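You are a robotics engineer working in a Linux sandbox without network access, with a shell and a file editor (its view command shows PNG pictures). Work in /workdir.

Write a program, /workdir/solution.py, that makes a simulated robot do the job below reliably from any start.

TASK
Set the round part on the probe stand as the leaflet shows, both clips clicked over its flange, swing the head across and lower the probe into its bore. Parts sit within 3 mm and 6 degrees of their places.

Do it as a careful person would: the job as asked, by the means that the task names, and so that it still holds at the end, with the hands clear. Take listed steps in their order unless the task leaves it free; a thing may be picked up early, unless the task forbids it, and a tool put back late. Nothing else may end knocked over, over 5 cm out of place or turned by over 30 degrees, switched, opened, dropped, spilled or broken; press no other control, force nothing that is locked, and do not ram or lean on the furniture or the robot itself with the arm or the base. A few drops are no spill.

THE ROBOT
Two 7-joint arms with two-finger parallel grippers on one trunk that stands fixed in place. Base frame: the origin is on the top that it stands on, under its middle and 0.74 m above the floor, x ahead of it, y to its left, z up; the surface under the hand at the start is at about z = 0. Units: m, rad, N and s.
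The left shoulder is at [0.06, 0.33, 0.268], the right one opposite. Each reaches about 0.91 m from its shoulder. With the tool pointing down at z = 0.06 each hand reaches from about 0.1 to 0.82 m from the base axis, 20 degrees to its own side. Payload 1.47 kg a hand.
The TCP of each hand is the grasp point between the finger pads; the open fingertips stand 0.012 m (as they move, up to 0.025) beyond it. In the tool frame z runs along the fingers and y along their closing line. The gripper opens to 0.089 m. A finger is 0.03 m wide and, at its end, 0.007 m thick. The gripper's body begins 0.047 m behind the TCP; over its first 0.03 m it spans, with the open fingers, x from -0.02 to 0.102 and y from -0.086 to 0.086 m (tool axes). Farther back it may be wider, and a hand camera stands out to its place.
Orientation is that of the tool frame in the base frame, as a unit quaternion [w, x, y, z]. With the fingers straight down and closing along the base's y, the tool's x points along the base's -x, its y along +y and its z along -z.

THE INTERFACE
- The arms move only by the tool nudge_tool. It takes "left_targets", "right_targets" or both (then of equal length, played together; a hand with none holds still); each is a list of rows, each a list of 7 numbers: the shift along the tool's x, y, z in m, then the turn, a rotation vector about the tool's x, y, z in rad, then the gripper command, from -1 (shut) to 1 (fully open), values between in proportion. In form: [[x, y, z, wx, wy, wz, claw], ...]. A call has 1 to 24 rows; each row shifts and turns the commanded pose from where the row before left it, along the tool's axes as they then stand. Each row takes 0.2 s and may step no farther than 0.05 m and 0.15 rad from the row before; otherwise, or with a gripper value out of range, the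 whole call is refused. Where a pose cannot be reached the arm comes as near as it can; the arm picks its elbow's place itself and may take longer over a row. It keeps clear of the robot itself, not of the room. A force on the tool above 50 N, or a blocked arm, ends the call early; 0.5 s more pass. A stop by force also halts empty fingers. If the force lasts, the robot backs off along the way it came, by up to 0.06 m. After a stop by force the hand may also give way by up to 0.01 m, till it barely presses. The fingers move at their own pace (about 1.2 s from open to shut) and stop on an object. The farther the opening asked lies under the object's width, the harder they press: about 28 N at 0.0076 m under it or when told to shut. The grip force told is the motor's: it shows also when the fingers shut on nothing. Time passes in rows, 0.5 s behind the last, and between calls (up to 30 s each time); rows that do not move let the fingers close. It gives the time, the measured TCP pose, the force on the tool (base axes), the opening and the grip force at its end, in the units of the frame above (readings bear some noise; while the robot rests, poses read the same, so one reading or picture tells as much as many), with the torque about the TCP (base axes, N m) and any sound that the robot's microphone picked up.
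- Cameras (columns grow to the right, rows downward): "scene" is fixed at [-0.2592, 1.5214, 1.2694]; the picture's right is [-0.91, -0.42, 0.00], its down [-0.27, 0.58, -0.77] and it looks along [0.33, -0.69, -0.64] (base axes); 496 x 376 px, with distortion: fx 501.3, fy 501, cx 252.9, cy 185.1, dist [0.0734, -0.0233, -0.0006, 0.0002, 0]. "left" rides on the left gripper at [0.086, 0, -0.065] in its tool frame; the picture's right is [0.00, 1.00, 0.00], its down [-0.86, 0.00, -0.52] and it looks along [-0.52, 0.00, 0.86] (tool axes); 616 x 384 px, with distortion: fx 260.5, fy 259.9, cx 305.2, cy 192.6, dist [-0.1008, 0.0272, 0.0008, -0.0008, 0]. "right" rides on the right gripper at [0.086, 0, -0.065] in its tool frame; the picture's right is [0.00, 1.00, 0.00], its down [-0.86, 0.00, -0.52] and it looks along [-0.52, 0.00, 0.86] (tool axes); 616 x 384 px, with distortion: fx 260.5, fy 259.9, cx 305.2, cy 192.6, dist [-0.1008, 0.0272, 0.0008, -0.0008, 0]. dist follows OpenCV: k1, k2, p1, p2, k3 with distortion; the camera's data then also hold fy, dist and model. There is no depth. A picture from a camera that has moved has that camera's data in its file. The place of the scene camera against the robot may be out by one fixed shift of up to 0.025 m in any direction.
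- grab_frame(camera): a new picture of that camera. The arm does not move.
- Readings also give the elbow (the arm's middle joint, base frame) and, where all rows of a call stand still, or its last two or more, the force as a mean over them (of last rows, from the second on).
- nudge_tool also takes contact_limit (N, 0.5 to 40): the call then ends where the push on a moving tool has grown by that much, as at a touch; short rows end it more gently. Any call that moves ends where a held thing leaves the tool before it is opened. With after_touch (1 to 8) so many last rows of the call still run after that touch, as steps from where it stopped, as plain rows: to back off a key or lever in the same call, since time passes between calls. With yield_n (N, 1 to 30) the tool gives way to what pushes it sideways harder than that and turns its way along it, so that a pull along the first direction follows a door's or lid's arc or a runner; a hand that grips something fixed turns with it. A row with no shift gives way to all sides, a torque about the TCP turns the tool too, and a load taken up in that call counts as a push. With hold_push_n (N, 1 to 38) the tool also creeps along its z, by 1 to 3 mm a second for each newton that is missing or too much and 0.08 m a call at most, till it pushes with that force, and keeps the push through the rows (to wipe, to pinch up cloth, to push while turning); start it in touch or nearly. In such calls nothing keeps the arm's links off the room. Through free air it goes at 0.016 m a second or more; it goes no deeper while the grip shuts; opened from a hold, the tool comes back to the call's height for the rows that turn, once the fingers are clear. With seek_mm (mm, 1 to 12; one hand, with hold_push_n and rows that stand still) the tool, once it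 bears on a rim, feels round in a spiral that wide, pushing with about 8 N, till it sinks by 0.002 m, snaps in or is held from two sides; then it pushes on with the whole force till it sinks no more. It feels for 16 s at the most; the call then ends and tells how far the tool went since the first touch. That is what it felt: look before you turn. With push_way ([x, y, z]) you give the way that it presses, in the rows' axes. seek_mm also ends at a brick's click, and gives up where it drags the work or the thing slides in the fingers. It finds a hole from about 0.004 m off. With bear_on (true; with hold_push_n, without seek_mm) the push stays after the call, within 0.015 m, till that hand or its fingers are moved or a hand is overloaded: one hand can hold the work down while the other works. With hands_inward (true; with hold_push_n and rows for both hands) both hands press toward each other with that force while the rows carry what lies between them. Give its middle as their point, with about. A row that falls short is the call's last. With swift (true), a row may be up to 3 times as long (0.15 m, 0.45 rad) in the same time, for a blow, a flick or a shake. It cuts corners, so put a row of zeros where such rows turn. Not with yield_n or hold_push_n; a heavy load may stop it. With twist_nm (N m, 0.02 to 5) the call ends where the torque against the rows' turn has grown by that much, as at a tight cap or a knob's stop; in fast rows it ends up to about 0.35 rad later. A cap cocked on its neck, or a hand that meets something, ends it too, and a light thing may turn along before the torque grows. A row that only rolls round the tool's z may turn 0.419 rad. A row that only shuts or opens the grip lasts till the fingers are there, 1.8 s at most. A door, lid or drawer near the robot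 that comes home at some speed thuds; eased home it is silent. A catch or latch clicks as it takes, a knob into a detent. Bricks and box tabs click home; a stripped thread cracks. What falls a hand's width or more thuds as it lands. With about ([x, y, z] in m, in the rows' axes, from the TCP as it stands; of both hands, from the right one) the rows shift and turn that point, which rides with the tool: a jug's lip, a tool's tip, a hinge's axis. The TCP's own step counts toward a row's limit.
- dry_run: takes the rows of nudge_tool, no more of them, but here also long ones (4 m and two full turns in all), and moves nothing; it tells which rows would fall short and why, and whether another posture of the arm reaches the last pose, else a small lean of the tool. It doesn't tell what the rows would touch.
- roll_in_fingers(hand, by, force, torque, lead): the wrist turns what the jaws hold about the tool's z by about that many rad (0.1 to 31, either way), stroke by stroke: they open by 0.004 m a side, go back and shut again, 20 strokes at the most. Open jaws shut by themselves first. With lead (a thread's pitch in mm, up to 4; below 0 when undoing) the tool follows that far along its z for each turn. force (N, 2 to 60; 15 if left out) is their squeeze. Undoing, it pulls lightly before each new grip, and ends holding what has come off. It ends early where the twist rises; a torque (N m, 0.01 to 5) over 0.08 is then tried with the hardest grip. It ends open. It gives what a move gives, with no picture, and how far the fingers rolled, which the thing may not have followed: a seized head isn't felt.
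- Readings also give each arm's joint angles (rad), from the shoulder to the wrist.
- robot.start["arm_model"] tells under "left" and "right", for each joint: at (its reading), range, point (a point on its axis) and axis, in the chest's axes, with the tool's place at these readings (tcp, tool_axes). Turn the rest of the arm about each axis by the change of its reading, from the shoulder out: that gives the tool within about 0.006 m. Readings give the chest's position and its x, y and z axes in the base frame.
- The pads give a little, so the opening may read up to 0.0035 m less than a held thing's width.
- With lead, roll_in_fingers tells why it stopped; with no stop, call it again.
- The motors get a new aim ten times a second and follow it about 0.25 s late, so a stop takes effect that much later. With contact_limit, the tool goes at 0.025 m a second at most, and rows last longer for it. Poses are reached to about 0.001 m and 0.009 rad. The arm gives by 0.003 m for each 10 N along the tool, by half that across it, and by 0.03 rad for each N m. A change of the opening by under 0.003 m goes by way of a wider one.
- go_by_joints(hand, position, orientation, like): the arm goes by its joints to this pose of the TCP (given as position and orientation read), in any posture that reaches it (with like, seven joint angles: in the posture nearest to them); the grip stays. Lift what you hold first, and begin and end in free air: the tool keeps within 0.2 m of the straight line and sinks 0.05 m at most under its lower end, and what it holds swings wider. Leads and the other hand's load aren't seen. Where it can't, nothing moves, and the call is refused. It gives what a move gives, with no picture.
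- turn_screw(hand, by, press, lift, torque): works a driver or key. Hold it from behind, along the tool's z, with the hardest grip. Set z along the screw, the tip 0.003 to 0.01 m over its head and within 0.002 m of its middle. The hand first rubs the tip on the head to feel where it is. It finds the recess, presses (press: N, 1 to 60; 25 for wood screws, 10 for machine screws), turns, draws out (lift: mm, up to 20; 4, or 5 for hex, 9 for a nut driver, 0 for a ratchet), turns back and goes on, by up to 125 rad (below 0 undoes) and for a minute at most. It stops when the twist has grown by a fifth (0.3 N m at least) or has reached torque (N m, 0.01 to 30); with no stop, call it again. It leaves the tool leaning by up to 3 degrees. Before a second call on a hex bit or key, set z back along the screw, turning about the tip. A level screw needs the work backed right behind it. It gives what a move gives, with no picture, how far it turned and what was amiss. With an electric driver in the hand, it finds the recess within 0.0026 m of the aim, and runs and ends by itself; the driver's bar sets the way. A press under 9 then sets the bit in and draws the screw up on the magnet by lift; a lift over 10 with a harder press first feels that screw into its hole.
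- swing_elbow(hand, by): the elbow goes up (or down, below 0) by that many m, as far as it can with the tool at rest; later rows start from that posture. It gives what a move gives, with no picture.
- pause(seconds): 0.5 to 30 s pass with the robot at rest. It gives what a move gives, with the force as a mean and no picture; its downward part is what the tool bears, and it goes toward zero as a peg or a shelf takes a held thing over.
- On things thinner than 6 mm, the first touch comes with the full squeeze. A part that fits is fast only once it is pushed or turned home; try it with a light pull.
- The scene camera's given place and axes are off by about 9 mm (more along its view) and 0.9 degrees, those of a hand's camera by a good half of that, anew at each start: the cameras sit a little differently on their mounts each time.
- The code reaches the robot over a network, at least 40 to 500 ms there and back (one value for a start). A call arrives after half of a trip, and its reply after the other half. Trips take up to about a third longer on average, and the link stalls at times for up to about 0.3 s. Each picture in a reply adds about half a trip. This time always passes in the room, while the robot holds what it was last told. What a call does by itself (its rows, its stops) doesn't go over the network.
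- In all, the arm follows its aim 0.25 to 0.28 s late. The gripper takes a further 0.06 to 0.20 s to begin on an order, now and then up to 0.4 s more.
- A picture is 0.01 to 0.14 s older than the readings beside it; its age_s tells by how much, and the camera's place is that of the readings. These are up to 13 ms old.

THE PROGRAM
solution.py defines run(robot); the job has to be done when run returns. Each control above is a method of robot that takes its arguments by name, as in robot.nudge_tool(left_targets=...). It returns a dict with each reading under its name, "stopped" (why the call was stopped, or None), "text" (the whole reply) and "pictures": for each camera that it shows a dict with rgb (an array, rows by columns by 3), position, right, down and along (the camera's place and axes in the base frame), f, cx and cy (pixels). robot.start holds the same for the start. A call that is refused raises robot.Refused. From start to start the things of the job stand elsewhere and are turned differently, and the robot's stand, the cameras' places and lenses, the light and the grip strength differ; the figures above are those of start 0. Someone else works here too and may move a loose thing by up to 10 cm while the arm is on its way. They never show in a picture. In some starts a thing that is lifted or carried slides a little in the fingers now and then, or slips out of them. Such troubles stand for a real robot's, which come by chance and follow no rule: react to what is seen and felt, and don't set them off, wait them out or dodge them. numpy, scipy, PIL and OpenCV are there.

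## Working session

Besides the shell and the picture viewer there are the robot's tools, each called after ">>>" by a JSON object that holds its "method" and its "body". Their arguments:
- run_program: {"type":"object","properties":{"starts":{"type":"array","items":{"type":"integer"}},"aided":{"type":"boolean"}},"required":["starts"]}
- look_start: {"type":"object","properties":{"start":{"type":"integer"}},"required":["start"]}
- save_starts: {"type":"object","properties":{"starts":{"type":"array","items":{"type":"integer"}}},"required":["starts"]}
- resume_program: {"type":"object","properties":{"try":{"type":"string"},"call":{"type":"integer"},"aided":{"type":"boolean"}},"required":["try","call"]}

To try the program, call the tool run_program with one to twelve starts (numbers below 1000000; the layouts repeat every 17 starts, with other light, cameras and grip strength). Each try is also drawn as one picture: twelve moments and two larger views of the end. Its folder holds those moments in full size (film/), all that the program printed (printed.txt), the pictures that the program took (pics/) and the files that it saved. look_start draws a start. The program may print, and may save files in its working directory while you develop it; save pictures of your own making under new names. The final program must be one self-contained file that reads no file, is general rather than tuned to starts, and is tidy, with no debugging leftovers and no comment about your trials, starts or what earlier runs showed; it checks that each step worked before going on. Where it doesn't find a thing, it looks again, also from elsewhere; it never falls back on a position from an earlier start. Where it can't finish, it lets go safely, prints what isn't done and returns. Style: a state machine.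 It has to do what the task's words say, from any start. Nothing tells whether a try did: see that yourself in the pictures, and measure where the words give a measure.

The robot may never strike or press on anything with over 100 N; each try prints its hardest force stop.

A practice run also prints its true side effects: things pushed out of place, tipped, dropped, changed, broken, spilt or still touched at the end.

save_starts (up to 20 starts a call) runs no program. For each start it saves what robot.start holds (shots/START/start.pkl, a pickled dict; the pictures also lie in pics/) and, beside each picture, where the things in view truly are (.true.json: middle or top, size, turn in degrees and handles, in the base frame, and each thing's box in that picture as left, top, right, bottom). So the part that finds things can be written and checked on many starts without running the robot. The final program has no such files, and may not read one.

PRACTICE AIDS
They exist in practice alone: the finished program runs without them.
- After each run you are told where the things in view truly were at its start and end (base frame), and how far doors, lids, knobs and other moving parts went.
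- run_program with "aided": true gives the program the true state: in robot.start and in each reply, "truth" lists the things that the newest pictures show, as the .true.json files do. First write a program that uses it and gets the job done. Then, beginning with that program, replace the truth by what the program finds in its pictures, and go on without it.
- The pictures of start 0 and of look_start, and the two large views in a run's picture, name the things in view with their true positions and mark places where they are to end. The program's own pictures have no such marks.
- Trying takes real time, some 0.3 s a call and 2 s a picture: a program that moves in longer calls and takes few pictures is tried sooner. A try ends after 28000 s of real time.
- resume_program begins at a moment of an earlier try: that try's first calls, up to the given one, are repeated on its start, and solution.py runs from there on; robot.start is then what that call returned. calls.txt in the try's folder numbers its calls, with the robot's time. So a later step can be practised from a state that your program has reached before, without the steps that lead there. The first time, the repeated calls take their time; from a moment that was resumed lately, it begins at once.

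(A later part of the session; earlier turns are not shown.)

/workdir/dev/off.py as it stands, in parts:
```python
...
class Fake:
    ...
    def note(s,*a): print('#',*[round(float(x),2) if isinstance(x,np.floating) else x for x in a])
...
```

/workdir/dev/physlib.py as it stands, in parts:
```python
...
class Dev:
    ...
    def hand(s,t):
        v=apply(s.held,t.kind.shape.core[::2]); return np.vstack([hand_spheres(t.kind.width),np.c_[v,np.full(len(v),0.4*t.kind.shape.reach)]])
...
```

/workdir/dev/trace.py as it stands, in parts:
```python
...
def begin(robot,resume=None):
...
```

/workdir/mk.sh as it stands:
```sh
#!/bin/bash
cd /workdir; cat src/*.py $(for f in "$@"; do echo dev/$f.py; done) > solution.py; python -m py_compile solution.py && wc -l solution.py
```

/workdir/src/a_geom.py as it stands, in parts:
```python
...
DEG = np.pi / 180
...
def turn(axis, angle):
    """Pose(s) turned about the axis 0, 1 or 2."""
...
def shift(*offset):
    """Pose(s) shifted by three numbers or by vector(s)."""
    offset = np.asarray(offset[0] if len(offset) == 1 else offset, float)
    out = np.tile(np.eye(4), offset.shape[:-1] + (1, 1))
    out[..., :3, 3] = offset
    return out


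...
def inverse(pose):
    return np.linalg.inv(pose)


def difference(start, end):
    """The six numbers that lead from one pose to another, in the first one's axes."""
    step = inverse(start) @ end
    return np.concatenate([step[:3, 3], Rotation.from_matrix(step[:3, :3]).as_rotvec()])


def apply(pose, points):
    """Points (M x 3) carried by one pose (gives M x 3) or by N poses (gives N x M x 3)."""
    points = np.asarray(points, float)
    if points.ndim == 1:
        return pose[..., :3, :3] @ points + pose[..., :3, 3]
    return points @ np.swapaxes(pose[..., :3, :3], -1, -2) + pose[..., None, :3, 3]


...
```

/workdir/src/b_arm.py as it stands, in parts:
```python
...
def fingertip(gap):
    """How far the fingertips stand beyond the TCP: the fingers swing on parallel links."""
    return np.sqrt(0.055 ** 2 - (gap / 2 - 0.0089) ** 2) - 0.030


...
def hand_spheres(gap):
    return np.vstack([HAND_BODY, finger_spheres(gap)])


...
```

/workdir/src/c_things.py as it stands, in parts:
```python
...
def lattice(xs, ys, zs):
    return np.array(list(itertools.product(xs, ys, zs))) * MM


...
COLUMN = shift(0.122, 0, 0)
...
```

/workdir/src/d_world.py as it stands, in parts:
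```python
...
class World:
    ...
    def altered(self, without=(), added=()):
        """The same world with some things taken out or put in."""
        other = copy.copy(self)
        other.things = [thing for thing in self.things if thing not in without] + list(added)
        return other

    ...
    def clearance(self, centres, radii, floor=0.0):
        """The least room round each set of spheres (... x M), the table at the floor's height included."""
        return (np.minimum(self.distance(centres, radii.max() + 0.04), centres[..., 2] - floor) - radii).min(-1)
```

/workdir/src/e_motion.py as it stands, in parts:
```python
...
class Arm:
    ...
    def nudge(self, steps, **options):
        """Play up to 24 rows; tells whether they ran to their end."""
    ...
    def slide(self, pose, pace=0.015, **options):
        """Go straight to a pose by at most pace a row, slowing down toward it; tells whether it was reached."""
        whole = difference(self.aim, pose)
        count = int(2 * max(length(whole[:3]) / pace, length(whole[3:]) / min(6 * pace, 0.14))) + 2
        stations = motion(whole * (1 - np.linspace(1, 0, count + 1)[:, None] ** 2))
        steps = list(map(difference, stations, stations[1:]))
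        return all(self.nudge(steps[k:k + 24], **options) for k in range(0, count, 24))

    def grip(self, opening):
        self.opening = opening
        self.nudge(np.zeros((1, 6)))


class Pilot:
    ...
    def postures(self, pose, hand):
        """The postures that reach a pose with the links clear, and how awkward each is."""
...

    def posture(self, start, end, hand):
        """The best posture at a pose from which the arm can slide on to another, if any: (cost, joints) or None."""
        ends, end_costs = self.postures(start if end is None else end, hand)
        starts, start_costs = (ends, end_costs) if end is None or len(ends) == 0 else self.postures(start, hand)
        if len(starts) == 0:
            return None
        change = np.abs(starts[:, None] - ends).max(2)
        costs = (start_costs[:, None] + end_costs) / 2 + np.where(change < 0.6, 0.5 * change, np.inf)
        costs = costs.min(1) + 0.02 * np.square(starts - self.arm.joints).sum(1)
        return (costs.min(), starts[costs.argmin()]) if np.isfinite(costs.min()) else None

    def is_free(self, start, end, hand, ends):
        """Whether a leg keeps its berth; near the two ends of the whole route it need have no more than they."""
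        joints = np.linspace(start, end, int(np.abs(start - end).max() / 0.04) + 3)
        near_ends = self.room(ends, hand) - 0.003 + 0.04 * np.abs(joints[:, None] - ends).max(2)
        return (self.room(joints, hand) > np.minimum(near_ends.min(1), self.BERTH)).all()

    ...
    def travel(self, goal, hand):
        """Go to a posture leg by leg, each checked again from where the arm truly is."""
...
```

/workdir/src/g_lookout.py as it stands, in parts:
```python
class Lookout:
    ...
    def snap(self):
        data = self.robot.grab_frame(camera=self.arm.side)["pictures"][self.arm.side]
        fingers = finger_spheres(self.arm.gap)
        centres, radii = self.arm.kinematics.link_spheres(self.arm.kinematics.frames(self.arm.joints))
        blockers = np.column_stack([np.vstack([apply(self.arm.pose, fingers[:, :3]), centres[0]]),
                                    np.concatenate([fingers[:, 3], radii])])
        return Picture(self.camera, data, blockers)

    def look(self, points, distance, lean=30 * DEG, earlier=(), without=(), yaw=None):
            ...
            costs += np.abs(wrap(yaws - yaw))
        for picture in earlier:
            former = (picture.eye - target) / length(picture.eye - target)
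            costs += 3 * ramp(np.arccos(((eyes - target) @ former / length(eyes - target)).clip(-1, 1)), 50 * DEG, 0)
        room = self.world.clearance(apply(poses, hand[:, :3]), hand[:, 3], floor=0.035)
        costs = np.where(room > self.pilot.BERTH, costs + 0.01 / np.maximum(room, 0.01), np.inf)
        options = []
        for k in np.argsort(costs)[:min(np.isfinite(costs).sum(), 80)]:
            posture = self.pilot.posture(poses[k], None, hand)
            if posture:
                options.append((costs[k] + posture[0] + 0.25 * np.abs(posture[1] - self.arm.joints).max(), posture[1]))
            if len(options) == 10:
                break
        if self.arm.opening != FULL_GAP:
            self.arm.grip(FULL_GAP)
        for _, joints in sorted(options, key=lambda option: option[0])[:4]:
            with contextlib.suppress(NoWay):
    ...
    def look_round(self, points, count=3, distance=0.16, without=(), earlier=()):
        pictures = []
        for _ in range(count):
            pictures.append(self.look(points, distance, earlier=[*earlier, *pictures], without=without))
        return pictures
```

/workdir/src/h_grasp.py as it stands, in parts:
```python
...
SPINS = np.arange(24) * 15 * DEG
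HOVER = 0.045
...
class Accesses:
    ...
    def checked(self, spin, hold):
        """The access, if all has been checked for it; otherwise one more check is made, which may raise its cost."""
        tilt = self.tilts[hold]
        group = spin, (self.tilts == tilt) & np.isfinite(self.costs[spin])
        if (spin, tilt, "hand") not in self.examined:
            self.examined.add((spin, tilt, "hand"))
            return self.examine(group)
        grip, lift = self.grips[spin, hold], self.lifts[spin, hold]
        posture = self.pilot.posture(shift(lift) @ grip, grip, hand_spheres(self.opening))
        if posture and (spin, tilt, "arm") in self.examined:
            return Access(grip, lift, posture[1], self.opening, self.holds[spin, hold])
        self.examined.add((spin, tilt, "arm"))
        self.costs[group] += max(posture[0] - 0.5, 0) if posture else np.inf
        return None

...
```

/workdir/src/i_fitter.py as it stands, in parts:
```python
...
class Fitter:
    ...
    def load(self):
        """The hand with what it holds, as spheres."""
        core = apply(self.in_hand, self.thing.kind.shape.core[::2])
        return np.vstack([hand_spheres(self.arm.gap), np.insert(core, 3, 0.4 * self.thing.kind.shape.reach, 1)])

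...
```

```bash
cd /workdir; cat src/j_job.py; for f in hook trace off load show truths; do echo "#### $f"; cat dev/$f.py; done; cat lg
```

```text
# ---------------------------------------------------------------- the job

class Job:
    """The state machine: each state is a method that returns the next one."""

    LOOSE = (GLASS, PIN, PART, CLIP)
    PATIENCE = 8            # setbacks that one step of the leaflet may take

    def __init__(self, robot):
        self.arm, self.other_arm = Arm(robot, "left"), Arm(robot, "right")
        self.world = World(self.arm.kinematics.base)
        self.pilot = Pilot(self.arm, self.world)
        self.lookout = Lookout(robot, self.pilot)
        self.fitter = Fitter(self.pilot, self.lookout)
        self.stand = self.head = None
        self.seats, self.setbacks, self.searches = [], 0, 0
        self.seat = self.target = self.goal = self.access = self.last_seen = None

    def run(self, state=None):
        state = state or self.get_ready
        while state:
            try:
                state = self.step(state)
            except Setback as setback:
                print(f"setback: {setback}")
                self.setbacks += 1
                state = self.recover

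    def step(self, state):
        return state()

    def loose(self, kind):
        seated = [seat.thing for seat in self.seats]
        return [thing for thing in self.world.things if thing.kind is kind and thing not in seated]

    def take_stock(self, pictures, centre, radius):
        """Bring the known things up to date with what new pictures show within a circle; returns those seen."""
        seen = []
        for kind in self.LOOSE:
            seated = [seat.thing for seat in self.seats if seat.thing and seat.kind is kind]
            if len(seated) == kind.count:
                continue
            found = [thing for thing in find(kind, pictures, centre, radius, kind.count)
                     if not any(thing.overlaps(other) for other in seated)]
            kept = []
            for old in self.loose(kind):
                self.world.things.remove(old)
                same = [thing for thing in found if length(thing.middle - old.middle) < 0.02]
                if same:
                    same[0].troubles = old.troubles
                elif not is_gone(old, pictures):
                    kept.append(old)
            self.world.things += sorted(found + kept, key=lambda t: -t.quality)[:kind.count - len(seated)]
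            seen += found
        self.world.update_clutter(pictures)
        return [thing for thing in seen if thing in self.world.things]

    def get_ready(self):
        """Raise both hands and park the one that is not needed."""
        for arm in (self.other_arm, self.arm):
            arm.slide(shift(0, 0, 0.38 - arm.pose[2, 3]) @ arm.pose, 0.045)
        kinematics = self.other_arm.kinematics
        options = kinematics.postures(shift(0.25, -0.62, 0.4) @ turn(2, 1.5) @ turn(1, np.pi))
        costs = 0.1 * np.abs(options - self.other_arm.joints).sum(1) - 3 * kinematics.frames(options)[:, 2, 2, 3]
        self.other_arm.jump(options[costs.argmin()])
        return self.find_stand

    def find_stand(self):
        """Look over the table from above, then round the stage, which also shows how the camera sits on its mount."""
        far = [self.lookout.look(np.array([[x, y, 0.3]]), 0.14, lean=0, yaw=0)
               for x, y in ((0.14, 0.72), (0.25, 0.48), (0.16, 0.12), (0.4, 0.2))]
        self.lookout.camera.learn_table(far)
        found = find(STAND, far, np.array([0.25, 0.4, 0]), 0.5)
        if not found:
            raise Setback("the stand is not to be seen")
        stand = found[0]
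        head = Thing(HEAD, stand.pose @ COLUMN)
        self.world.things += [stand, head]
        self.world.update_clutter(far)
        near = self.lookout.look_round(apply(stand.pose, rings((45, 42, 6))), 4, 0.19)
        stand.pose = fit(STAND, stand.pose, near, (14, 8), calibrate=True)
        views = near + [picture for picture in far if likeness(STAND.samples, stand.pose[None], [picture]) > 0.6]
        stand.pose = fit(STAND, stand.pose, views, (5, 3, 2, 1.5, 1.5), calibrate=True)
        head.pose = stand.pose @ COLUMN
        self.stand, self.head, self.seats = stand, head, leaflet(stand.pose)
        self.world.clutter = Clutter()
        self.world.update_clutter(far + near)
        pictures = far + near + [
            self.lookout.look(apply(stand.pose, lattice([80, 150], [100, 160], [10])), 0.28, lean=45 * DEG),
            self.lookout.look(apply(stand.pose, lattice([80, 170], [-90, -200], [10])), 0.3, lean=20 * DEG)]
        centre = apply(stand.pose, [0, -0.08, 0])
        self.world.things += find(HOLDER, pictures, centre, 0.36)
        self.take_stock(pictures, centre, 0.36)
        return self.choose

    def choose(self):
        """The leaflet's next step, and a thing for it."""
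        self.seat = next((seat for seat in self.seats if seat.thing is None), None)
        if self.seat is None:
            return self.swing
        things = self.loose(self.seat.kind)
        if not things:
            return self.search
        self.target = min(things, key=lambda thing: thing.troubles - 0.5 * thing.is_upright - 0.3 * thing.quality)
        return self.inspect

    def search(self):
        """Look for a missing thing where it was last seen, then all round the stand."""
        centre, pictures = apply(self.stand.pose, [0, -0.08, 0]), []
        if self.searches == 0 and self.last_seen is not None:
            centre = self.last_seen * [1, 1, 0]
            pictures = self.lookout.look_round(centre + rings((70, 10, 6)), 3, 0.26)
        else:
            for spot in apply(self.stand.pose @ turn(2, self.searches), rings((160, 10, 5))):
                with contextlib.suppress(NoWay):
                    pictures += self.lookout.look_round(spot + rings((70, 0, 6)), 2, 0.3)
        self.searches += 1
        self.take_stock(pictures, centre, 0.2 if len(pictures) <= 3 else 0.46)
        if not self.loose(self.seat.kind):
            raise Setback(f"no {self.seat.kind.name} is to be seen")
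        return self.choose

    def inspect(self):
        """Close-ups of the chosen thing and its neighbours."""
        thing, pictures = self.target, []
        self.last_seen = thing.middle
        thing.troubles += 1
        for count in (3, 2):
            points = apply(thing.pose, thing.kind.shape.core[::3])
            pictures += self.lookout.look_round(points, count, without=[thing], earlier=pictures)
            seen = [other for other in self.take_stock(pictures, thing.middle, 0.07) if other.kind is thing.kind]
            if seen:
                thing = self.target = min(seen, key=lambda other: length(other.middle - thing.middle))
                if thing.quality > 0.5 and length(thing.middle - points.mean(0)) < 0.035:
                    return self.plan
            elif thing not in self.world.things:
                break
        if seen and thing.quality > 0.35:
            return self.plan
        self.world.things = self.world.altered([thing]).things
        self.searches = 0
        raise Setback(f"the {thing.kind.name} is not where it was")

    def plan(self):
        """Find a hold that takes the thing to its seat, or else to a place from which there is one."""
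        thing, kind = self.target, self.target.kind
        world, holds = self.world.altered([thing]), holds_on(kind)[0]
        goals = [(0, self.seat)]
        if kind.anchor and not thing.is_upright:
            goals += [(self.DETOUR, Seat("the holder", kind, holder.pose @ shift(x * MM, y * MM, 0.020 - PEG_LENGTH), PEG_LENGTH, 6 * MM))
                      for holder in self.loose(HOLDER) for x, y in HOLDER_HOLES]
        for play in (4 * MM, 2.5 * MM):
            picks, limit, self.access = Accesses(self.pilot, world, kind, squared_up(thing), holds, play, (0, 0.5)), 14, None
            for extra, goal in goals:
                puts = Accesses(self.pilot, world, kind, goal.pose, holds, 3 * MM, drop=goal.drop)
                transfer = best_transfer(kind, picks, puts, goal.any_spin, limit - extra)
                if transfer:
                    limit, self.access, self.goal = transfer[0] + extra, transfer[1], goal
                    self.lookout.robot.note('option', goal.name, round(transfer[0], 2), 'lean', [round(np.arccos(-a.grip[2, 2]) / DEG) for a in transfer[1:]], (inverse(transfer[1].hold)[:3, 3] * 1e3).round(1))
            if self.access:
                return self.pick
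        raise Setback(f"the fingers cannot get at the {kind.name}")

    DETOUR = 0.5

    def pick(self):
        self.fitter.pick(self.target, self.access)
        return self.put

    def put(self):
        self.fitter.put(self.goal)
        self.target.pose, self.last_seen = self.fitter.held_at, self.goal.pose[:3, 3]
        self.world.things.append(self.target)
        return self.check if self.goal is self.seat else self.inspect

    def check(self):
        """See that the thing sits as the leaflet shows."""
        thing, seat = self.target, self.seat
        pictures = self.lookout.look_round(apply(seat.pose, seat.kind.shape.core[::3]), 3, without=[thing])
        seen = rated(seat.kind, seat.pose, pictures)
        off = difference(seat.pose @ shift(seat.kind.shape.middle), seen.pose @ shift(seat.kind.shape.middle))
        self.lookout.robot.note('check', round(seen.quality, 2), (off * ([1e3] * 3 + [1 / DEG] * 3)).round(1))
        thing.pose, seat.thing, self.setbacks, self.searches = seat.pose, thing, 0, 0
        return self.choose

    def swing(self):
        return None

    def recover(self):
        """Get the hand clear and empty, and go on from what is then known."""
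        if self.setbacks > self.PATIENCE:
            return None
        if self.fitter.way_out:
            self.fitter.let_go()
        return self.choose if self.stand else self.find_stand


def run(robot):
    Job(robot).run()
#### hook


# ---- development hook
import pickle,time
np.set_printoptions(precision=3,suppress=True,linewidth=190)
DESC=1
def describe(t):
    R=t.pose[:3,:3]; return f"{t.kind.name} q{t.quality:.2f} mid {(t.middle*1e3).round(1)} tilt {np.arccos(R[2,2].clip(-1,1))/DEG:.1f} axis {heading(R[:,2])/DEG:.0f} x {heading(R[:,0])/DEG:.0f}/{np.arcsin(R[2,0].clip(-1,1))/DEG:.0f}"
class Proxy:
    def __init__(s,robot):
        s._r=robot; s.start=robot.start; s.state=robot.start; s.n=0; s.calls=0; s.log=open('log.txt','w'); s.truth=robot.start.get('truth')
    def __getattr__(s,name):
        f=getattr(s._r,name)
        if name=='Refused': return f
        def call(**kw):
            try: r=f(**kw); s.calls+=1
            except s._r.Refused as e: print(s.calls,name,'REFUSED',e,np.round(kw.get('like',0),2),file=s.log); raise
            if name=='grab_frame':
                p=dict(r['pictures'][kw['camera']]); p['rgb']=cv2.imencode('.png',p['rgb'][:,:,::-1])[1]; s.truth=r.get('truth')
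                pickle.dump(dict(pic=p,state={k:v for k,v in s.state.items() if k not in('pictures','truth')},truth=r.get('truth')),open(f'v{s.n:03d}.pkl','wb')); print(f'{s.calls} PIC v{s.n:03d}',file=s.log); s.n+=1
            elif 'left_position' in r:
                s.state=r; notes=[l for l in r['text'].split('\n') if l and not l.startswith(('t:','left_','right_','chest','left joints','right joints'))]
                if name=='go_by_joints' and kw['hand']=='left':
                    dq=np.abs(np.array(kw['like'])-r['left_joint angles']).max(); notes.append(np.round(r['left_joint angles'],1))
                    if dq>0.2: notes+=['POSTURE',np.round(kw['like'],1)]
                rows=kw.get('left_targets'); what=name if rows is None else f"nudge{len(rows)} {(np.sum(rows,0)[:3]*1e3).round(1)} c{rows[-1][6]:.2f} "+str({k:(np.round(v,2).tolist()) for k,v in kw.items() if k!='left_targets'} or '')
                print(s.calls,f"t{r['t']}",what,'->',(np.array(r['left_position'])*1e3).round(1),'F',r['left_contact_force'],'gap',round(r['left_finger_gap']*1e3,1),r['left_gripper_force'],*[n.replace('(left hand): the force on the tool changed by as much as was asked; the commanded pose now lies on the row\'s line, as far along as the tool got','touch') if isinstance(n,str) else n for n in notes],file=s.log)
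            s.log.flush(); return r
        return call
    def note(s,*a): print('#',*[round(float(x),2) if isinstance(x,np.floating) else x for x in a],file=s.log); s.log.flush()
#### trace

KINDS={k.name:k for k in (STAND,HEAD,HOLDER,GLASS,PART,PIN,CLIP)}
class TracedJob(Job):
    def step(s,state):
        r=s.lookout.robot; t0=time.process_time(); name=state.__name__
        if name in('choose','inspect','plan','swing','lower','check') and s.stand and not s.fitter.thing: s.save(name)
        r.note('STATE',name,'call',r.calls)
        try: nxt=state()
        except Setback as e: r.note('SETBACK',e); raise
        if name in('find_stand','search'):
            r.note('cam',(difference(np.eye(4),s.lookout.camera.correction)*1e3).round(1),'stand',(s.stand.pose[:3,3]*1e3).round(1))
            for t in s.world.things[4:]: r.note('   ',describe(t))
        if name in('inspect',): r.note('   ',describe(s.target))
        return nxt
    def save(s,name):
        c=s.lookout.camera; T=s.world.things; ix=lambda t:T.index(t) if t in T else None
        pickle.dump(dict(state=name,cam=(c.correction,c.gains,c.table_green),things=[(t.kind.name,t.pose,t.quality,t.troubles) for t in T[2:]],heights=s.world.clutter.heights.astype(np.float32),
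            seats=[ix(x.thing) for x in s.seats],target=ix(s.target),joints=s.arm.joints,opening=s.arm.opening,last_seen=s.last_seen,start=s.start),open(f's{s.lookout.robot.calls:03d}.pkl','wb'))
    def restore(s,d):
        c=s.lookout.camera; c.correction,c.gains,c.table_green=d['cam']; T=s.world.things
        T+=[Thing(KINDS[n],p,q,k) for n,p,q,k in d['things']]; s.world.clutter.heights=d['heights']; s.world.clutter.rebuild()
        s.stand,s.head=T[2:4]; s.seats=leaflet(s.stand.pose)
        for x,k in zip(s.seats,d['seats']): x.thing=T[k] if k else None
        s.target=T[d['target']] if d['target'] else None; s.seat=next((x for x in s.seats if not x.thing),None); s.arm.opening=d['opening']; s.last_seen=d['last_seen']
        return getattr(s,d['state'])
def begin(robot,resume=None):
    d=None
    if resume:
        d=pickle.load(open(f'/workdir/runs/{resume[0]}/s{resume[1]:03d}.pkl','rb'))
        robot.start={**d['start'],**{k:v for k,v in robot.start.items() if k!='pictures'}}
    p=Proxy(robot); job=TracedJob(p)
    job.start={k:v for k,v in robot.start.items() if k!='pictures'}; job.start['pictures']={'left':{**robot.start['pictures']['left'],'rgb':np.zeros(robot.start['pictures']['left']['rgb'].shape[:2]+(0,),np.uint8)}}
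    if d: p.calls=resume[1]
    return job,(job.restore(d) if d else None)
RESUME=None
def run(robot):
    t0=time.time(); job,state=begin(robot,RESUME); job.run(state); print('real',round(time.time()-t0),'cpu',round(time.process_time()),'seated',sum(x.thing is not None for x in job.seats))
#### off
exec(open('/workdir/dev/load.py').read())
_d=describe
exec(open('/workdir/dev/trace.py').read())
class Fake:
    class Refused(Exception): pass
    calls=0
    def note(s,*a): print('#',*[round(float(x),2) if isinstance(x,np.floating) else x for x in a])
def offline(run,call):
    d=pickle.load(open(f'/workdir/runs/{run}/s{call:03d}.pkl','rb')); r=Fake(); r.start=dict(d['start'])
    job=TracedJob(r); job.restore(d); setq(job,d['joints']); return job
def setq(job,q):
    T=KIN.frames(q)[0,6]; job.arm.reply={**job.arm.reply,'left_joint angles':q,'left_position':T[:3,3],'left_orientation':np.roll(Rotation.from_matrix(T[:3,:3]).as_quat(),1)}
def pics(run,ks,job): return load([f'/workdir/runs/{run}/v{k:03d}.pkl' for k in ks],job.lookout.camera)
#### load
import glob,pickle,time,sys
for _f in sorted(glob.glob('/workdir/src/*.py')): exec(compile(open(_f).read(),_f,'exec'))
np.set_printoptions(precision=3,suppress=True,linewidth=190)
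S0=_S=pickle.load(open('/workdir/shots/0/start.pkl','rb'))
KIN=Kinematics(_S['arm_model']['left'],_S['chest position'])
def load(files,camera=None):
    out=[]
    for f in files:
        d=pickle.load(open(f,"rb"))
        if d["pic"]["rgb"].ndim<3: d["pic"]["rgb"]=cv2.imdecode(d["pic"]["rgb"],1)[:,:,::-1].copy()
        st=d['state']; camera=camera or Camera(d['pic'])
        T=shift(st['left_position']); T[:3,:3]=Rotation.from_quat(np.roll(st['left_orientation'],-1)).as_matrix()
        fs=finger_spheres(st['left_finger_gap']); c,r=KIN.link_spheres(KIN.frames(np.array(st['left_joint angles'])))
        p=Picture(camera,d['pic'],np.vstack([np.c_[apply(T,fs[:,:3]),fs[:,3]],np.c_[c[0],r]])); p.name=f.split('/')[-1][:-4]; p.tool=T; p.truth=d.get('truth'); p.state=st; out.append(p)
    return out
def describe(t):
    R=t.pose[:3,:3]; return f"{t.kind.name} q{t.quality:.2f} mid {(t.middle*1e3).round(1)} tilt {np.arccos(R[2,2].clip(-1,1))/DEG:.1f} axis {heading(R[:,2])/DEG:.0f} x {heading(R[:,0])/DEG:.0f}/{np.arcsin(R[2,0].clip(-1,1))/DEG:.0f}"
def draw(p,things,scale=2,around=None,half=50):
    im=cv2.resize(p.rgb[:,:,::-1].astype(np.uint8),None,fx=scale,fy=scale,interpolation=cv2.INTER_CUBIC)
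    for t in things:
        pts,n,seen,ok=p.edges(t.kind,t.pose,2.5)
        for uv,o in zip(p.project(apply(t.pose,pts)),ok): cv2.circle(im,tuple(((uv+.5)*scale*16-8).astype(int).tolist()),12,(255,255,0) if o else (255,0,255),-1,cv2.LINE_AA,4)
    if around is not None:
        c=((p.project(around).clip(-999,1999)+.5)*scale).astype(int); h=half*scale
        im=cv2.getRectSubPix(im,(2*h,2*h),(float(c[0]),float(c[1])))
    return im
def sheet(ims,n,out='/workdir/pics/a.png'):
    h=max(i.shape[0] for i in ims);w=max(i.shape[1] for i in ims)
    ims=[cv2.copyMakeBorder(i,0,h-i.shape[0],0,w-i.shape[1],0) for i in ims]
    while len(ims)%n: ims.append(ims[0]*0)
    cv2.imwrite(out,np.vstack([np.hstack(ims[i:i+n]) for i in range(0,len(ims),n)]))
def loadrun(run):
    P=load(sorted(glob.glob(f'/workdir/runs/{run}/v*.pkl'))); cam=P[0].camera; cam.learn_table(P[:4])
    cam.correction,sp=pickle.load(open(f'/workdir/runs/{run}/calib.pkl','rb')); return P,Thing(STAND,sp)
#### show
import sys; exec(open('/workdir/dev/load.py').read())
run=sys.argv[1]; n=int(sys.argv[2]); ims=[]
for k in sys.argv[3:]:
    d=pickle.load(open(f'/workdir/runs/{run}/v{int(k):03d}.pkl','rb')); im=cv2.imdecode(d['pic']['rgb'],1); cv2.putText(im,k,(5,20),0,0.7,(0,0,255),2); ims.append(im)
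sheet(ims,n)
#### truths
import json,glob
def truth(s):
    seen={}
    for f in sorted(glob.glob(f'/workdir/shots/{s}/pics/*.true.json')):
        for t in json.load(open(f))['things']:
            seen[(t['name'],tuple(t.get('centre',t.get('top',[]))))]=t
    return list(seen.values())
if __name__=='__main__':
    for s in range(17):
        T=truth(s); print('start',s)
        for t in T:
            if t['name'] in('glass insert','round part','centring pin','stage clip','pin holder','swivel column','small probe head'):
                print('   ',t['name'],t['centre'],t.get('yaw'),t.get('tilt'))
#!/bin/bash
# compact log: lg run [from] [to]
sed 's/stopped in row . (left hand): it sank and bears again, or is held from two sides; the commanded pose is now the measured one/SANK/; s/.push_way.: \[[^]]*\]//; s/go_by_joints/go/; s/.contact_limit.: /lim/; s/the left tool went since the first touch/went/; s/  */ /g' /workdir/runs/$1*/log.txt | awk -v a=${2:-0} -v b=${3:-99999} '$1+0>0{c=$1+0} c>=a&&c<=b' | cut -c1-${W:-260}
```

```bash
cd /workdir; python dev/truths.py; ls runs pics shots; python -c "
import json
d=json.load(open('shots/0/pics/000_scene.true.json'))
for t in d['things']: print(t)
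print({k:v for k,v in d.items() if k!='things'})"
```

```text
start 0
    glass insert [0.332, 0.675, 0.007] 53.0 0
    round part [0.126, 0.548, 0.012] -125.0 0
    centring pin [0.351, 0.215, 0.019] -169.0 0
    centring pin [0.081, 0.405, 0.019] -157.0 0
    centring pin [0.16, 0.37, 0.006] -149.0 90
    stage clip [0.198, 0.33, 0.007] -29.0 87
    stage clip [0.348, 0.356, 0.007] -23.0 87
start 1
    glass insert [0.248, 0.472, 0.007] -74.0 0
    round part [0.412, 0.451, 0.012] 124.0 0
    centring pin [0.135, 0.239, 0.019] 46.0 0
    centring pin [0.434, 0.239, 0.019] -155.0 0
    centring pin [0.364, 0.024, 0.019] -148.0 0
    stage clip [0.167, 0.078, 0.007] 103.0 87
    stage clip [0.134, 0.111, 0.007] -176.0 87
    small probe head [0.37, 0.4, 0.2] None None
    swivel column [0.386, 0.318, 0.118] None None
    pin holder [0.229, 0.129, 0.01] -60.0 0
start 2
    glass insert [0.136, 0.204, 0.007] -99.0 0
    round part [0.36, 0.503, 0.012] 99.0 0
    centring pin [0.169, 0.31, 0.019] 12.0 0
    centring pin [0.387, 0.225, 0.019] -104.0 0
    centring pin [0.365, 0.064, 0.019] -96.0 0
    stage clip [0.172, 0.401, 0.007] 133.0 87
    stage clip [0.401, 0.148, 0.007] -169.0 87
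start 3
    glass insert [0.204, 0.534, 0.007] -24.0 0
    round part [0.109, 0.432, 0.012] -171.0 0
    centring pin [0.175, 0.312, 0.019] -8.0 0
    centring pin [0.386, 0.234, 0.019] -78.0 0
    centring pin [0.312, 0.126, 0.019] -60.0 0
    stage clip [0.175, 0.244, 0.007] 59.0 87
start 4
    glass insert [0.092, 0.66, 0.007] 59.0 0
    round part [0.118, 0.519, 0.012] -26.0 0
    centring pin [0.285, 0.243, 0.019] 30.0 0
    centring pin [0.232, 0.607, 0.019] -133.0 0
    centring pin [0.343, 0.246, 0.019] 81.0 0
    stage clip [0.166, 0.419, 0.007] 115.0 87
    stage clip [0.408, 0.371, 0.007] -109.0 87
start 5
    glass insert [0.112, 0.231, 0.007] 2.0 0
    round part [0.357, 0.496, 0.012] -131.0 0
    centring pin [0.417, 0.164, 0.019] -115.0 0
    centring pin [0.163, 0.271, 0.019] 70.0 0
    centring pin [0.097, 0.116, 0.019] -163.0 0
    stage clip [0.361, 0.089, 0.007] -101.0 87
    stage clip [0.162, 0.159, 0.007] 26.0 87
start 6
    glass insert [0.172, 0.484, 0.007] 33.0 0
    round part [0.354, 0.5, 0.012] 59.0 0
    centring pin [0.28, 0.265, 0.019] -64.0 0
    centring pin [0.314, 0.045, 0.019] 74.0 0
    centring pin [0.38, 0.193, 0.019] -103.0 0
    stage clip [0.067, 0.25, 0.01] -113.0 51
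    stage clip [0.393, 0.267, 0.007] 23.0 87
    small probe head [0.37, 0.45, 0.2] None None
    swivel column [0.386, 0.368, 0.118] None None
start 7
    glass insert [0.11, 0.639, 0.007] 137.0 0
    round part [0.358, 0.684, 0.012] -108.0 0
    centring pin [0.147, 0.54, 0.019] -163.0 0
    centring pin [0.259, 0.383, 0.019] -41.0 0
    centring pin [0.189, 0.395, 0.019] -2.0 0
    stage clip [0.075, 0.556, 0.007] 39.0 87
    stage clip [0.274, 0.266, 0.007] -178.0 87
start 8
    glass insert [0.379, 0.482, 0.007] 31.0 0
    round part [0.168, 0.769, 0.012] -67.0 0
    centring pin [0.238, 0.523, 0.012] -69.0 60
    centring pin [0.309, 0.311, 0.019] 180.0 0
    centring pin [0.272, 0.348, 0.006] 166.0 90
    stage clip [0.244, 0.33, 0.007] -178.0 87
    stage clip [0.154, 0.651, 0.007] -67.0 87
    small probe head [0.37, 0.7, 0.2] None None
start 9
    glass insert [0.332, 0.699, 0.007] 154.0 0
    round part [0.118, 0.499, 0.012] 167.0 0
    centring pin [0.24, 0.425, 0.019] 40.0 0
    centring pin [0.193, 0.333, 0.019] -72.0 0
    centring pin [0.389, 0.38, 0.019] 106.0 0
    stage clip [0.403, 0.42, 0.007] 63.0 87
    stage clip [0.197, 0.257, 0.007] -84.0 87
start 10
    glass insert [0.318, 0.694, 0.007] -121.0 0
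    round part [0.152, 0.658, 0.012] 5.0 0
    centring pin [0.252, 0.266, 0.006] -8.0 90
    centring pin [0.146, 0.481, 0.019] 25.0 0
    centring pin [0.32, 0.235, 0.019] 79.0 0
    stage clip [0.373, 0.256, 0.007] 52.0 87
    stage clip [0.205, 0.387, 0.007] 177.0 87
start 11
    glass insert [0.147, 0.66, 0.007] 18.0 0
    round part [0.346, 0.694, 0.012] 96.0 0
    centring pin [0.381, 0.381, 0.019] 86.0 0
    centring pin [0.173, 0.583, 0.019] -131.0 0
    centring pin [0.124, 0.575, 0.019] -129.0 0
    stage clip [0.247, 0.618, 0.007] 30.0 87
    stage clip [0.232, 0.192, 0.007] 66.0 87
start 12
    glass insert [0.219, 0.529, 0.007] 157.0 0
    round part [0.077, 0.488, 0.012] -31.0 0
    centring pin [0.237, 0.14, 0.019] 132.0 0
    centring pin [0.141, 0.211, 0.019] -44.0 0
    centring pin [0.477, 0.352, 0.019] 106.0 0
    stage clip [0.145, 0.457, 0.01] -26.0 51
    stage clip [0.187, 0.274, 0.007] -176.0 87
start 13
    glass insert [0.348, 0.656, 0.007] 74.0 0
    round part [0.406, 0.361, 0.012] 32.0 0
    centring pin [0.205, 0.207, 0.006] 5.0 90
    centring pin [0.197, 0.25, 0.006] 163.0 90
    centring pin [0.16, 0.486, 0.019] 88.0 0
    stage clip [0.325, 0.248, 0.007] 110.0 87
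    stage clip [0.24, 0.615, 0.007] 47.0 87
start 14
    glass insert [0.2, 0.463, 0.007] 4.0 0
    round part [0.389, 0.182, 0.012] 174.0 0
    centring pin [0.259, 0.228, 0.019] -23.0 0
    centring pin [0.096, 0.436, 0.019] -71.0 0
    centring pin [0.214, 0.001, 0.019] 47.0 0
    stage clip [0.148, 0.231, 0.007] -82.0 87
    stage clip [0.376, 0.107, 0.007] -74.0 87
start 15
    glass insert [0.219, 0.657, 0.007] -125.0 0
    round part [0.389, 0.646, 0.012] -152.0 0
    centring pin [0.188, 0.336, 0.019] 114.0 0
    centring pin [0.144, 0.461, 0.019] -27.0 0
    centring pin [0.442, 0.219, 0.019] -34.0 0
    stage clip [0.148, 0.593, 0.016] 46.0 87
    stage clip [0.356, 0.317, 0.007] 79.0 87
start 16
    glass insert [0.117, 0.551, 0.007] 21.0 0
    round part [0.089, 0.443, 0.012] -172.0 0
    centring pin [0.057, 0.227, 0.019] 154.0 0
    centring pin [0.157, 0.272, 0.019] -171.0 0
    centring pin [0.295, 0.153, 0.019] 86.0 0
    stage clip [0.397, 0.31, 0.007] -157.0 87
    stage clip [0.242, 0.132, 0.007] -110.0 87
pics:
a.png
b.png
m.png
m_left.png
m_left2.png
m_scene.png
s0_left.png
s0_right.png
s0_scene.png

runs:
002_start0
003_start0
004_start0
005_start0
006_start0
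007_start1
008_start1
009_start8
010_start0
011_start1
011_start12
011_start5
011_start8
012_start13
012_start4
012_start6
012_start8
013_start8
014_start8
015_start4
016_start4
017_start4
018_start4
018_start9
019_start4

shots:
0
1
10
11
12
13
14
15
16
2
3
4
5
6
7
8
9
{'name': 'glass insert', 'centre': [0.332, 0.675, 0.007], 'size': [0.052, 0.052, 0.014], 'yaw': 53.0, 'tilt': 0, 'foot_top_z': [0.0, 0.014], 'box': [192, 275, 209, 291]}
{'name': 'round part', 'centre': [0.126, 0.548, 0.012], 'size': [0.058, 0.058, 0.024], 'yaw': -125.0, 'tilt': 0, 'foot_top_z': [0.0, 0.024], 'box': [268, 267, 287, 283]}
{'name': 'centring pin', 'centre': [0.351, 0.215, 0.019], 'size': [0.012, 0.012, 0.037], 'yaw': -169.0, 'tilt': 0, 'foot_top_z': [0.0, 0.037], 'box': [255, 186, 258, 195]}
{'name': 'centring pin', 'centre': [0.081, 0.405, 0.019], 'size': [0.012, 0.012, 0.037], 'yaw': -157.0, 'tilt': 0, 'foot_top_z': [0.0, 0.037], 'box': [304, 241, 308, 251]}
{'name': 'centring pin', 'centre': [0.16, 0.37, 0.006], 'size': [0.012, 0.012, 0.037], 'yaw': -149.0, 'tilt': 90, 'foot_top_z': [-0.001, 0.013], 'box': [286, 231, 291, 240]}
{'name': 'stage clip', 'centre': [0.198, 0.33, 0.007], 'size': [0.016, 0.035, 0.048], 'yaw': -29.0, 'tilt': 87, 'foot_top_z': [-0.003, 0.017]}
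{'name': 'stage clip', 'centre': [0.348, 0.356, 0.007], 'size': [0.016, 0.035, 0.048], 'yaw': -23.0, 'tilt': 87, 'foot_top_z': [-0.003, 0.017], 'box': [236, 210, 246, 221]}
{'name': 'leaflet', 'centre': [0.623, -0.115, 0.133], 'size': [0.42, 0.193, 0.265], 'yaw': -90.0, 'tilt': 0, 'foot_top_z': [0.0, 0.265], 'box': [191, 54, 270, 164]}
{'name': 'blue mandrel', 'centre': [0.058, 0.75, 0.025], 'size': [0.028, 0.028, 0.033], 'yaw': 90.0, 'tilt': 0, 'foot_top_z': [0.008, 0.041], 'box': [267, 324, 277, 335]}
{'name': 'blue mandrel', 'centre': [0.112, 0.75, 0.025], 'size': [0.028, 0.028, 0.033], 'yaw': 90.0, 'tilt': 0, 'foot_top_z': [0.008, 0.041], 'box': [250, 317, 259, 328]}
{'name': 'blue mandrel', 'centre': [0.058, 0.804, 0.025], 'size': [0.028, 0.028, 0.033], 'yaw': 90.0, 'tilt': 0, 'foot_top_z': [0.008, 0.041], 'box': [259, 340, 270, 351]}
{'name': 'datum ball', 'centre': [0.166, 0.75, 0.031], 'size': [0.014, 0.014, 0.046], 'yaw': 90.0, 'tilt': 0, 'foot_top_z': [0.008, 0.054], 'box': [235, 309, 240, 319]}
{'name': 'blue mandrel', 'centre': [0.112, 0.804, 0.025], 'size': [0.028, 0.028, 0.033], 'yaw': 90.0, 'tilt': 0, 'foot_top_z': [0.008, 0.041], 'box': [242, 333, 251, 344]}
{'name': 'datum ball', 'centre': [0.166, 0.804, 0.031], 'size': [0.014, 0.014, 0.046], 'yaw': 90.0, 'tilt': 0, 'foot_top_z': [0.008, 0.054], 'box': [226, 324, 232, 335]}
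{'name': 'carrying knob', 'centre': [-0.01, 0.818, 0.02], 'size': [0.028, 0.028, 0.04], 'yaw': 90.0, 'tilt': 0, 'foot_top_z': [0.0, 0.04], 'box': [280, 353, 291, 368]}
{'name': 'mandrel holder', 'centre': [0.139, 0.777, 0.01], 'size': [0.096, 0.204, 0.02], 'yaw': -90.0, 'tilt': 0, 'foot_top_z': [0.0, 0.02], 'box': [203, 304, 281, 360]}
{'time_s': 0.0}
```

View /workdir/start0/pics/000_scene.png

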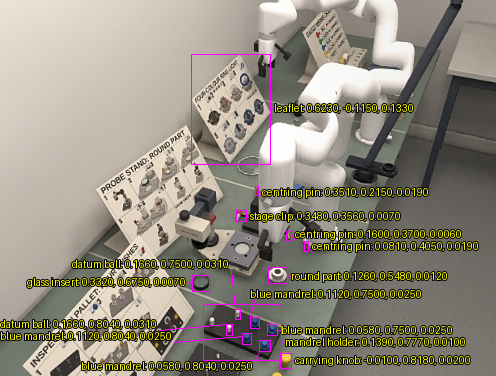

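```bash
cd /workdir; python - <<'E'
import re
p='src/e_motion.py'; s=open(p).read()
a=s.index('    def posture(self, start, end, hand):'); b=s.index('    def is_free(')
s=s[:a]+'''    def posture(self, poses, hand):
        """The best posture at the first pose from which the arm can slide through the others: (cost, joints) or None."""
        onward = totals = None
        for pose in poses[::-1]:
            joints, costs = self.postures(pose, hand)
            if len(joints) == 0:
                return None
            costs = costs / len(poses)
            if onward is not None:
                change = np.abs(joints[:, None] - onward).max(2)
                costs += (totals + np.where(change < 0.6, change / len(poses), np.inf)).min(1)
            onward, totals = joints, costs
        totals += 0.02 * np.square(onward - self.arm.joints).sum(1)
        return (totals.min(), onward[totals.argmin()]) if np.isfinite(totals.min()) else None

'''+s[b:]
open(p,'w').write(s)
p='src/g_lookout.py'; s=open(p).read(); s=s.replace("self.pilot.posture(poses[k], None, hand)","self.pilot.posture([poses[k]], hand)"); open(p,'w').write(s)
p='src/h_grasp.py'; s=open(p).read(); s=s.replace("self.pilot.posture(shift(lift) @ grip, grip, hand_spheres(self.opening))","self.pilot.posture([shift(lift) @ grip, grip], hand_spheres(self.opening))"); open(p,'w').write(s)
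E
cat > dev/x.py <<'E'
RESUME=('018_start4',262)
def run(robot):
    job,state=begin(robot,RESUME); arm,pilot,r=job.arm,job.pilot,job.lookout.robot
    col=job.stand.pose@COLUMN
    job.lookout.look_round(apply(col,lattice([-30,0],[100,122],[150,250])),2,0.25,without=[job.head])
    best=None; hand=hand_spheres(0.05)
    angles=np.linspace(0,90*DEG,7)
    for spin in SPINS:
        hold=shift(0,0.122,0.238+fingertip(0.03))@turn(2,spin)@turn(1,np.pi)
        arc=col@turn(2,angles)@hold
        poses=[shift(0,0,HOVER)@arc[0],*arc,shift(0,0,-0.05)@arc[-1]]
        p=pilot.posture(poses,hand)
        room=job.world.altered([job.head]).clearance(apply(np.array(poses),hand[:,:3]),hand[:,3]).min()
        if p: r.note('spin',round(spin/DEG),p[0],room*1e3,p[1].round(2))
        if p and room>0.01 and (best is None or p[0]<best[0]): best=(p[0],p[1],hold)
    _,q,hold=best
    arm.grip(0.055); pilot.travel(q,hand_spheres(0.055)); job.lookout.snap()
    arm.slide(col@hold,0.01,contact_limit=4); arm.grip(0); job.lookout.snap()
    about=apply(inverse(arm.aim),col[:3,3])
    for k in range(1,20):
        a=np.linspace(k-1,k,4)*5*DEG; st=col@turn(2,a)@hold
        ok=arm.nudge([difference(arm.aim,st[1])]+list(map(difference,st[1:],st[2:])),contact_limit=12)
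        r.note('angle',k*5,np.array(arm.reply['left_torque']))
        if not ok: break
    job.lookout.snap()
    arm.slide(col@turn(2,90*DEG)@hold,0.005)
    for k in range(12):
        ok=arm.slide(shift(0,0,-0.005)@arm.aim,0.005,contact_limit=12)
        if not ok: break
    job.lookout.snap()
    arm.grip(0.055); arm.slide(shift(0,0,0.07)@arm.aim); job.head.pose=col@turn(2,90*DEG)@shift(0,0,-0.05)
    job.lookout.look_round(apply(job.stand.pose,lattice([-10,10],[-10,10],[70,90])),3,0.2,without=[job.head])
    job.lookout.look_round(apply(job.stand.pose,lattice([0,60],[0],[100,200])),2,0.25,without=[job.head])
E
./mk.sh hook trace x
```

```text
1557 solution.py
```

>>> {"method": "resume_program", "body": {"try": "018_start4", "call": 262}}

```text
start 4: the program ran to its end; ended at 574 s after 62 calls; force stops 0; side effects: none; picture: runs/020_start4/film.png
truly, at the start (base frame, m): glass insert middle [0.092, 0.66, 0.007], turned 59.0 degrees; round part middle [0.118, 0.519, 0.012], turned -26.0 degrees; centring pin middle [0.285, 0.243, 0.019], turned 30.0 degrees; centring pin middle [0.232, 0.607, 0.019], turned -133.0 degrees; centring pin middle [0.343, 0.246, 0.019], turned 81.0 degrees; stage clip middle [0.166, 0.419, 0.007], turned 115.0 degrees; stage clip middle [0.408, 0.371, 0.007], turned -109.0 degrees; leaflet middle [0.623, -0.115, 0.133], turned -90.0 degrees; blue mandrel middle [0.058, 0.75, 0.025], turned 90.0 degrees; blue mandrel middle [0.112, 0.75, 0.025], turned 90.0 degrees; clear window ring middle [0.436, 0.071, 0.004], turned 90.0 degrees; blue mandrel middle [0.058, 0.804, 0.025], turned 90.0 degrees; datum ball middle [0.166, 0.75, 0.031], turned 90.0 degrees; blue mandrel middle [0.112, 0.804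, 0.025], turned 90.0 degrees; datum ball middle [0.166, 0.804, 0.031], turned 90.0 degrees; carrying knob middle [-0.01, 0.818, 0.02], turned 90.0 degrees
truly, at the end (base frame, m): glass insert middle [0.265, 0.518, 0.042], turned 86.0 degrees; round part middle [0.263, 0.517, 0.061], turned 13.0 degrees; centring pin middle [0.238, 0.543, 0.047], turned -165.0 degrees; centring pin middle [0.238, 0.492, 0.047], turned 6.0 degrees; centring pin middle [0.3, 0.518, 0.047], turned 141.0 degrees; stage clip middle [0.166, 0.419, 0.007], turned 115.0 degrees; stage clip middle [0.263, 0.558, 0.052], turned -3.0 degrees; small probe head middle [0.304, 0.503, 0.15], slid to 0.0498 (shut 0.0, open 0.05); swivel column middle [0.386, 0.518, 0.118], turned to 90.0 degrees (shut 0.0, open 90.0); datum ball middle [0.166, 0.75, 0.031], turned 90.0 degrees; datum ball middle [0.22, 0.804, 0.031], turned 90.0 degrees; datum ball middle [0.166, 0.804, 0.031], turned 90.0 degrees; blue mandrel middle [0.112, 0.75, 0.025], turned 90.0 degrees; mandrel holder middle [0.139, 0.777, 0.01], turned -90.0 degrees; blue mandrel middle [0.112, 0.804, 0.025], turned 90.0 degrees; blue mandrel middle [0.058, 0.75, 0.025], turned 90.0 degrees
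truly, parts that move: swivel column turns from 0 (shut) to 90 (open) degrees: 0 at the start, 0 to 90 on the way, 90 at the end; small probe head slides from 0 (shut) to 50 (open) mm: 0 at the start, 0 to 50 on the way, 49.8 at the end
```

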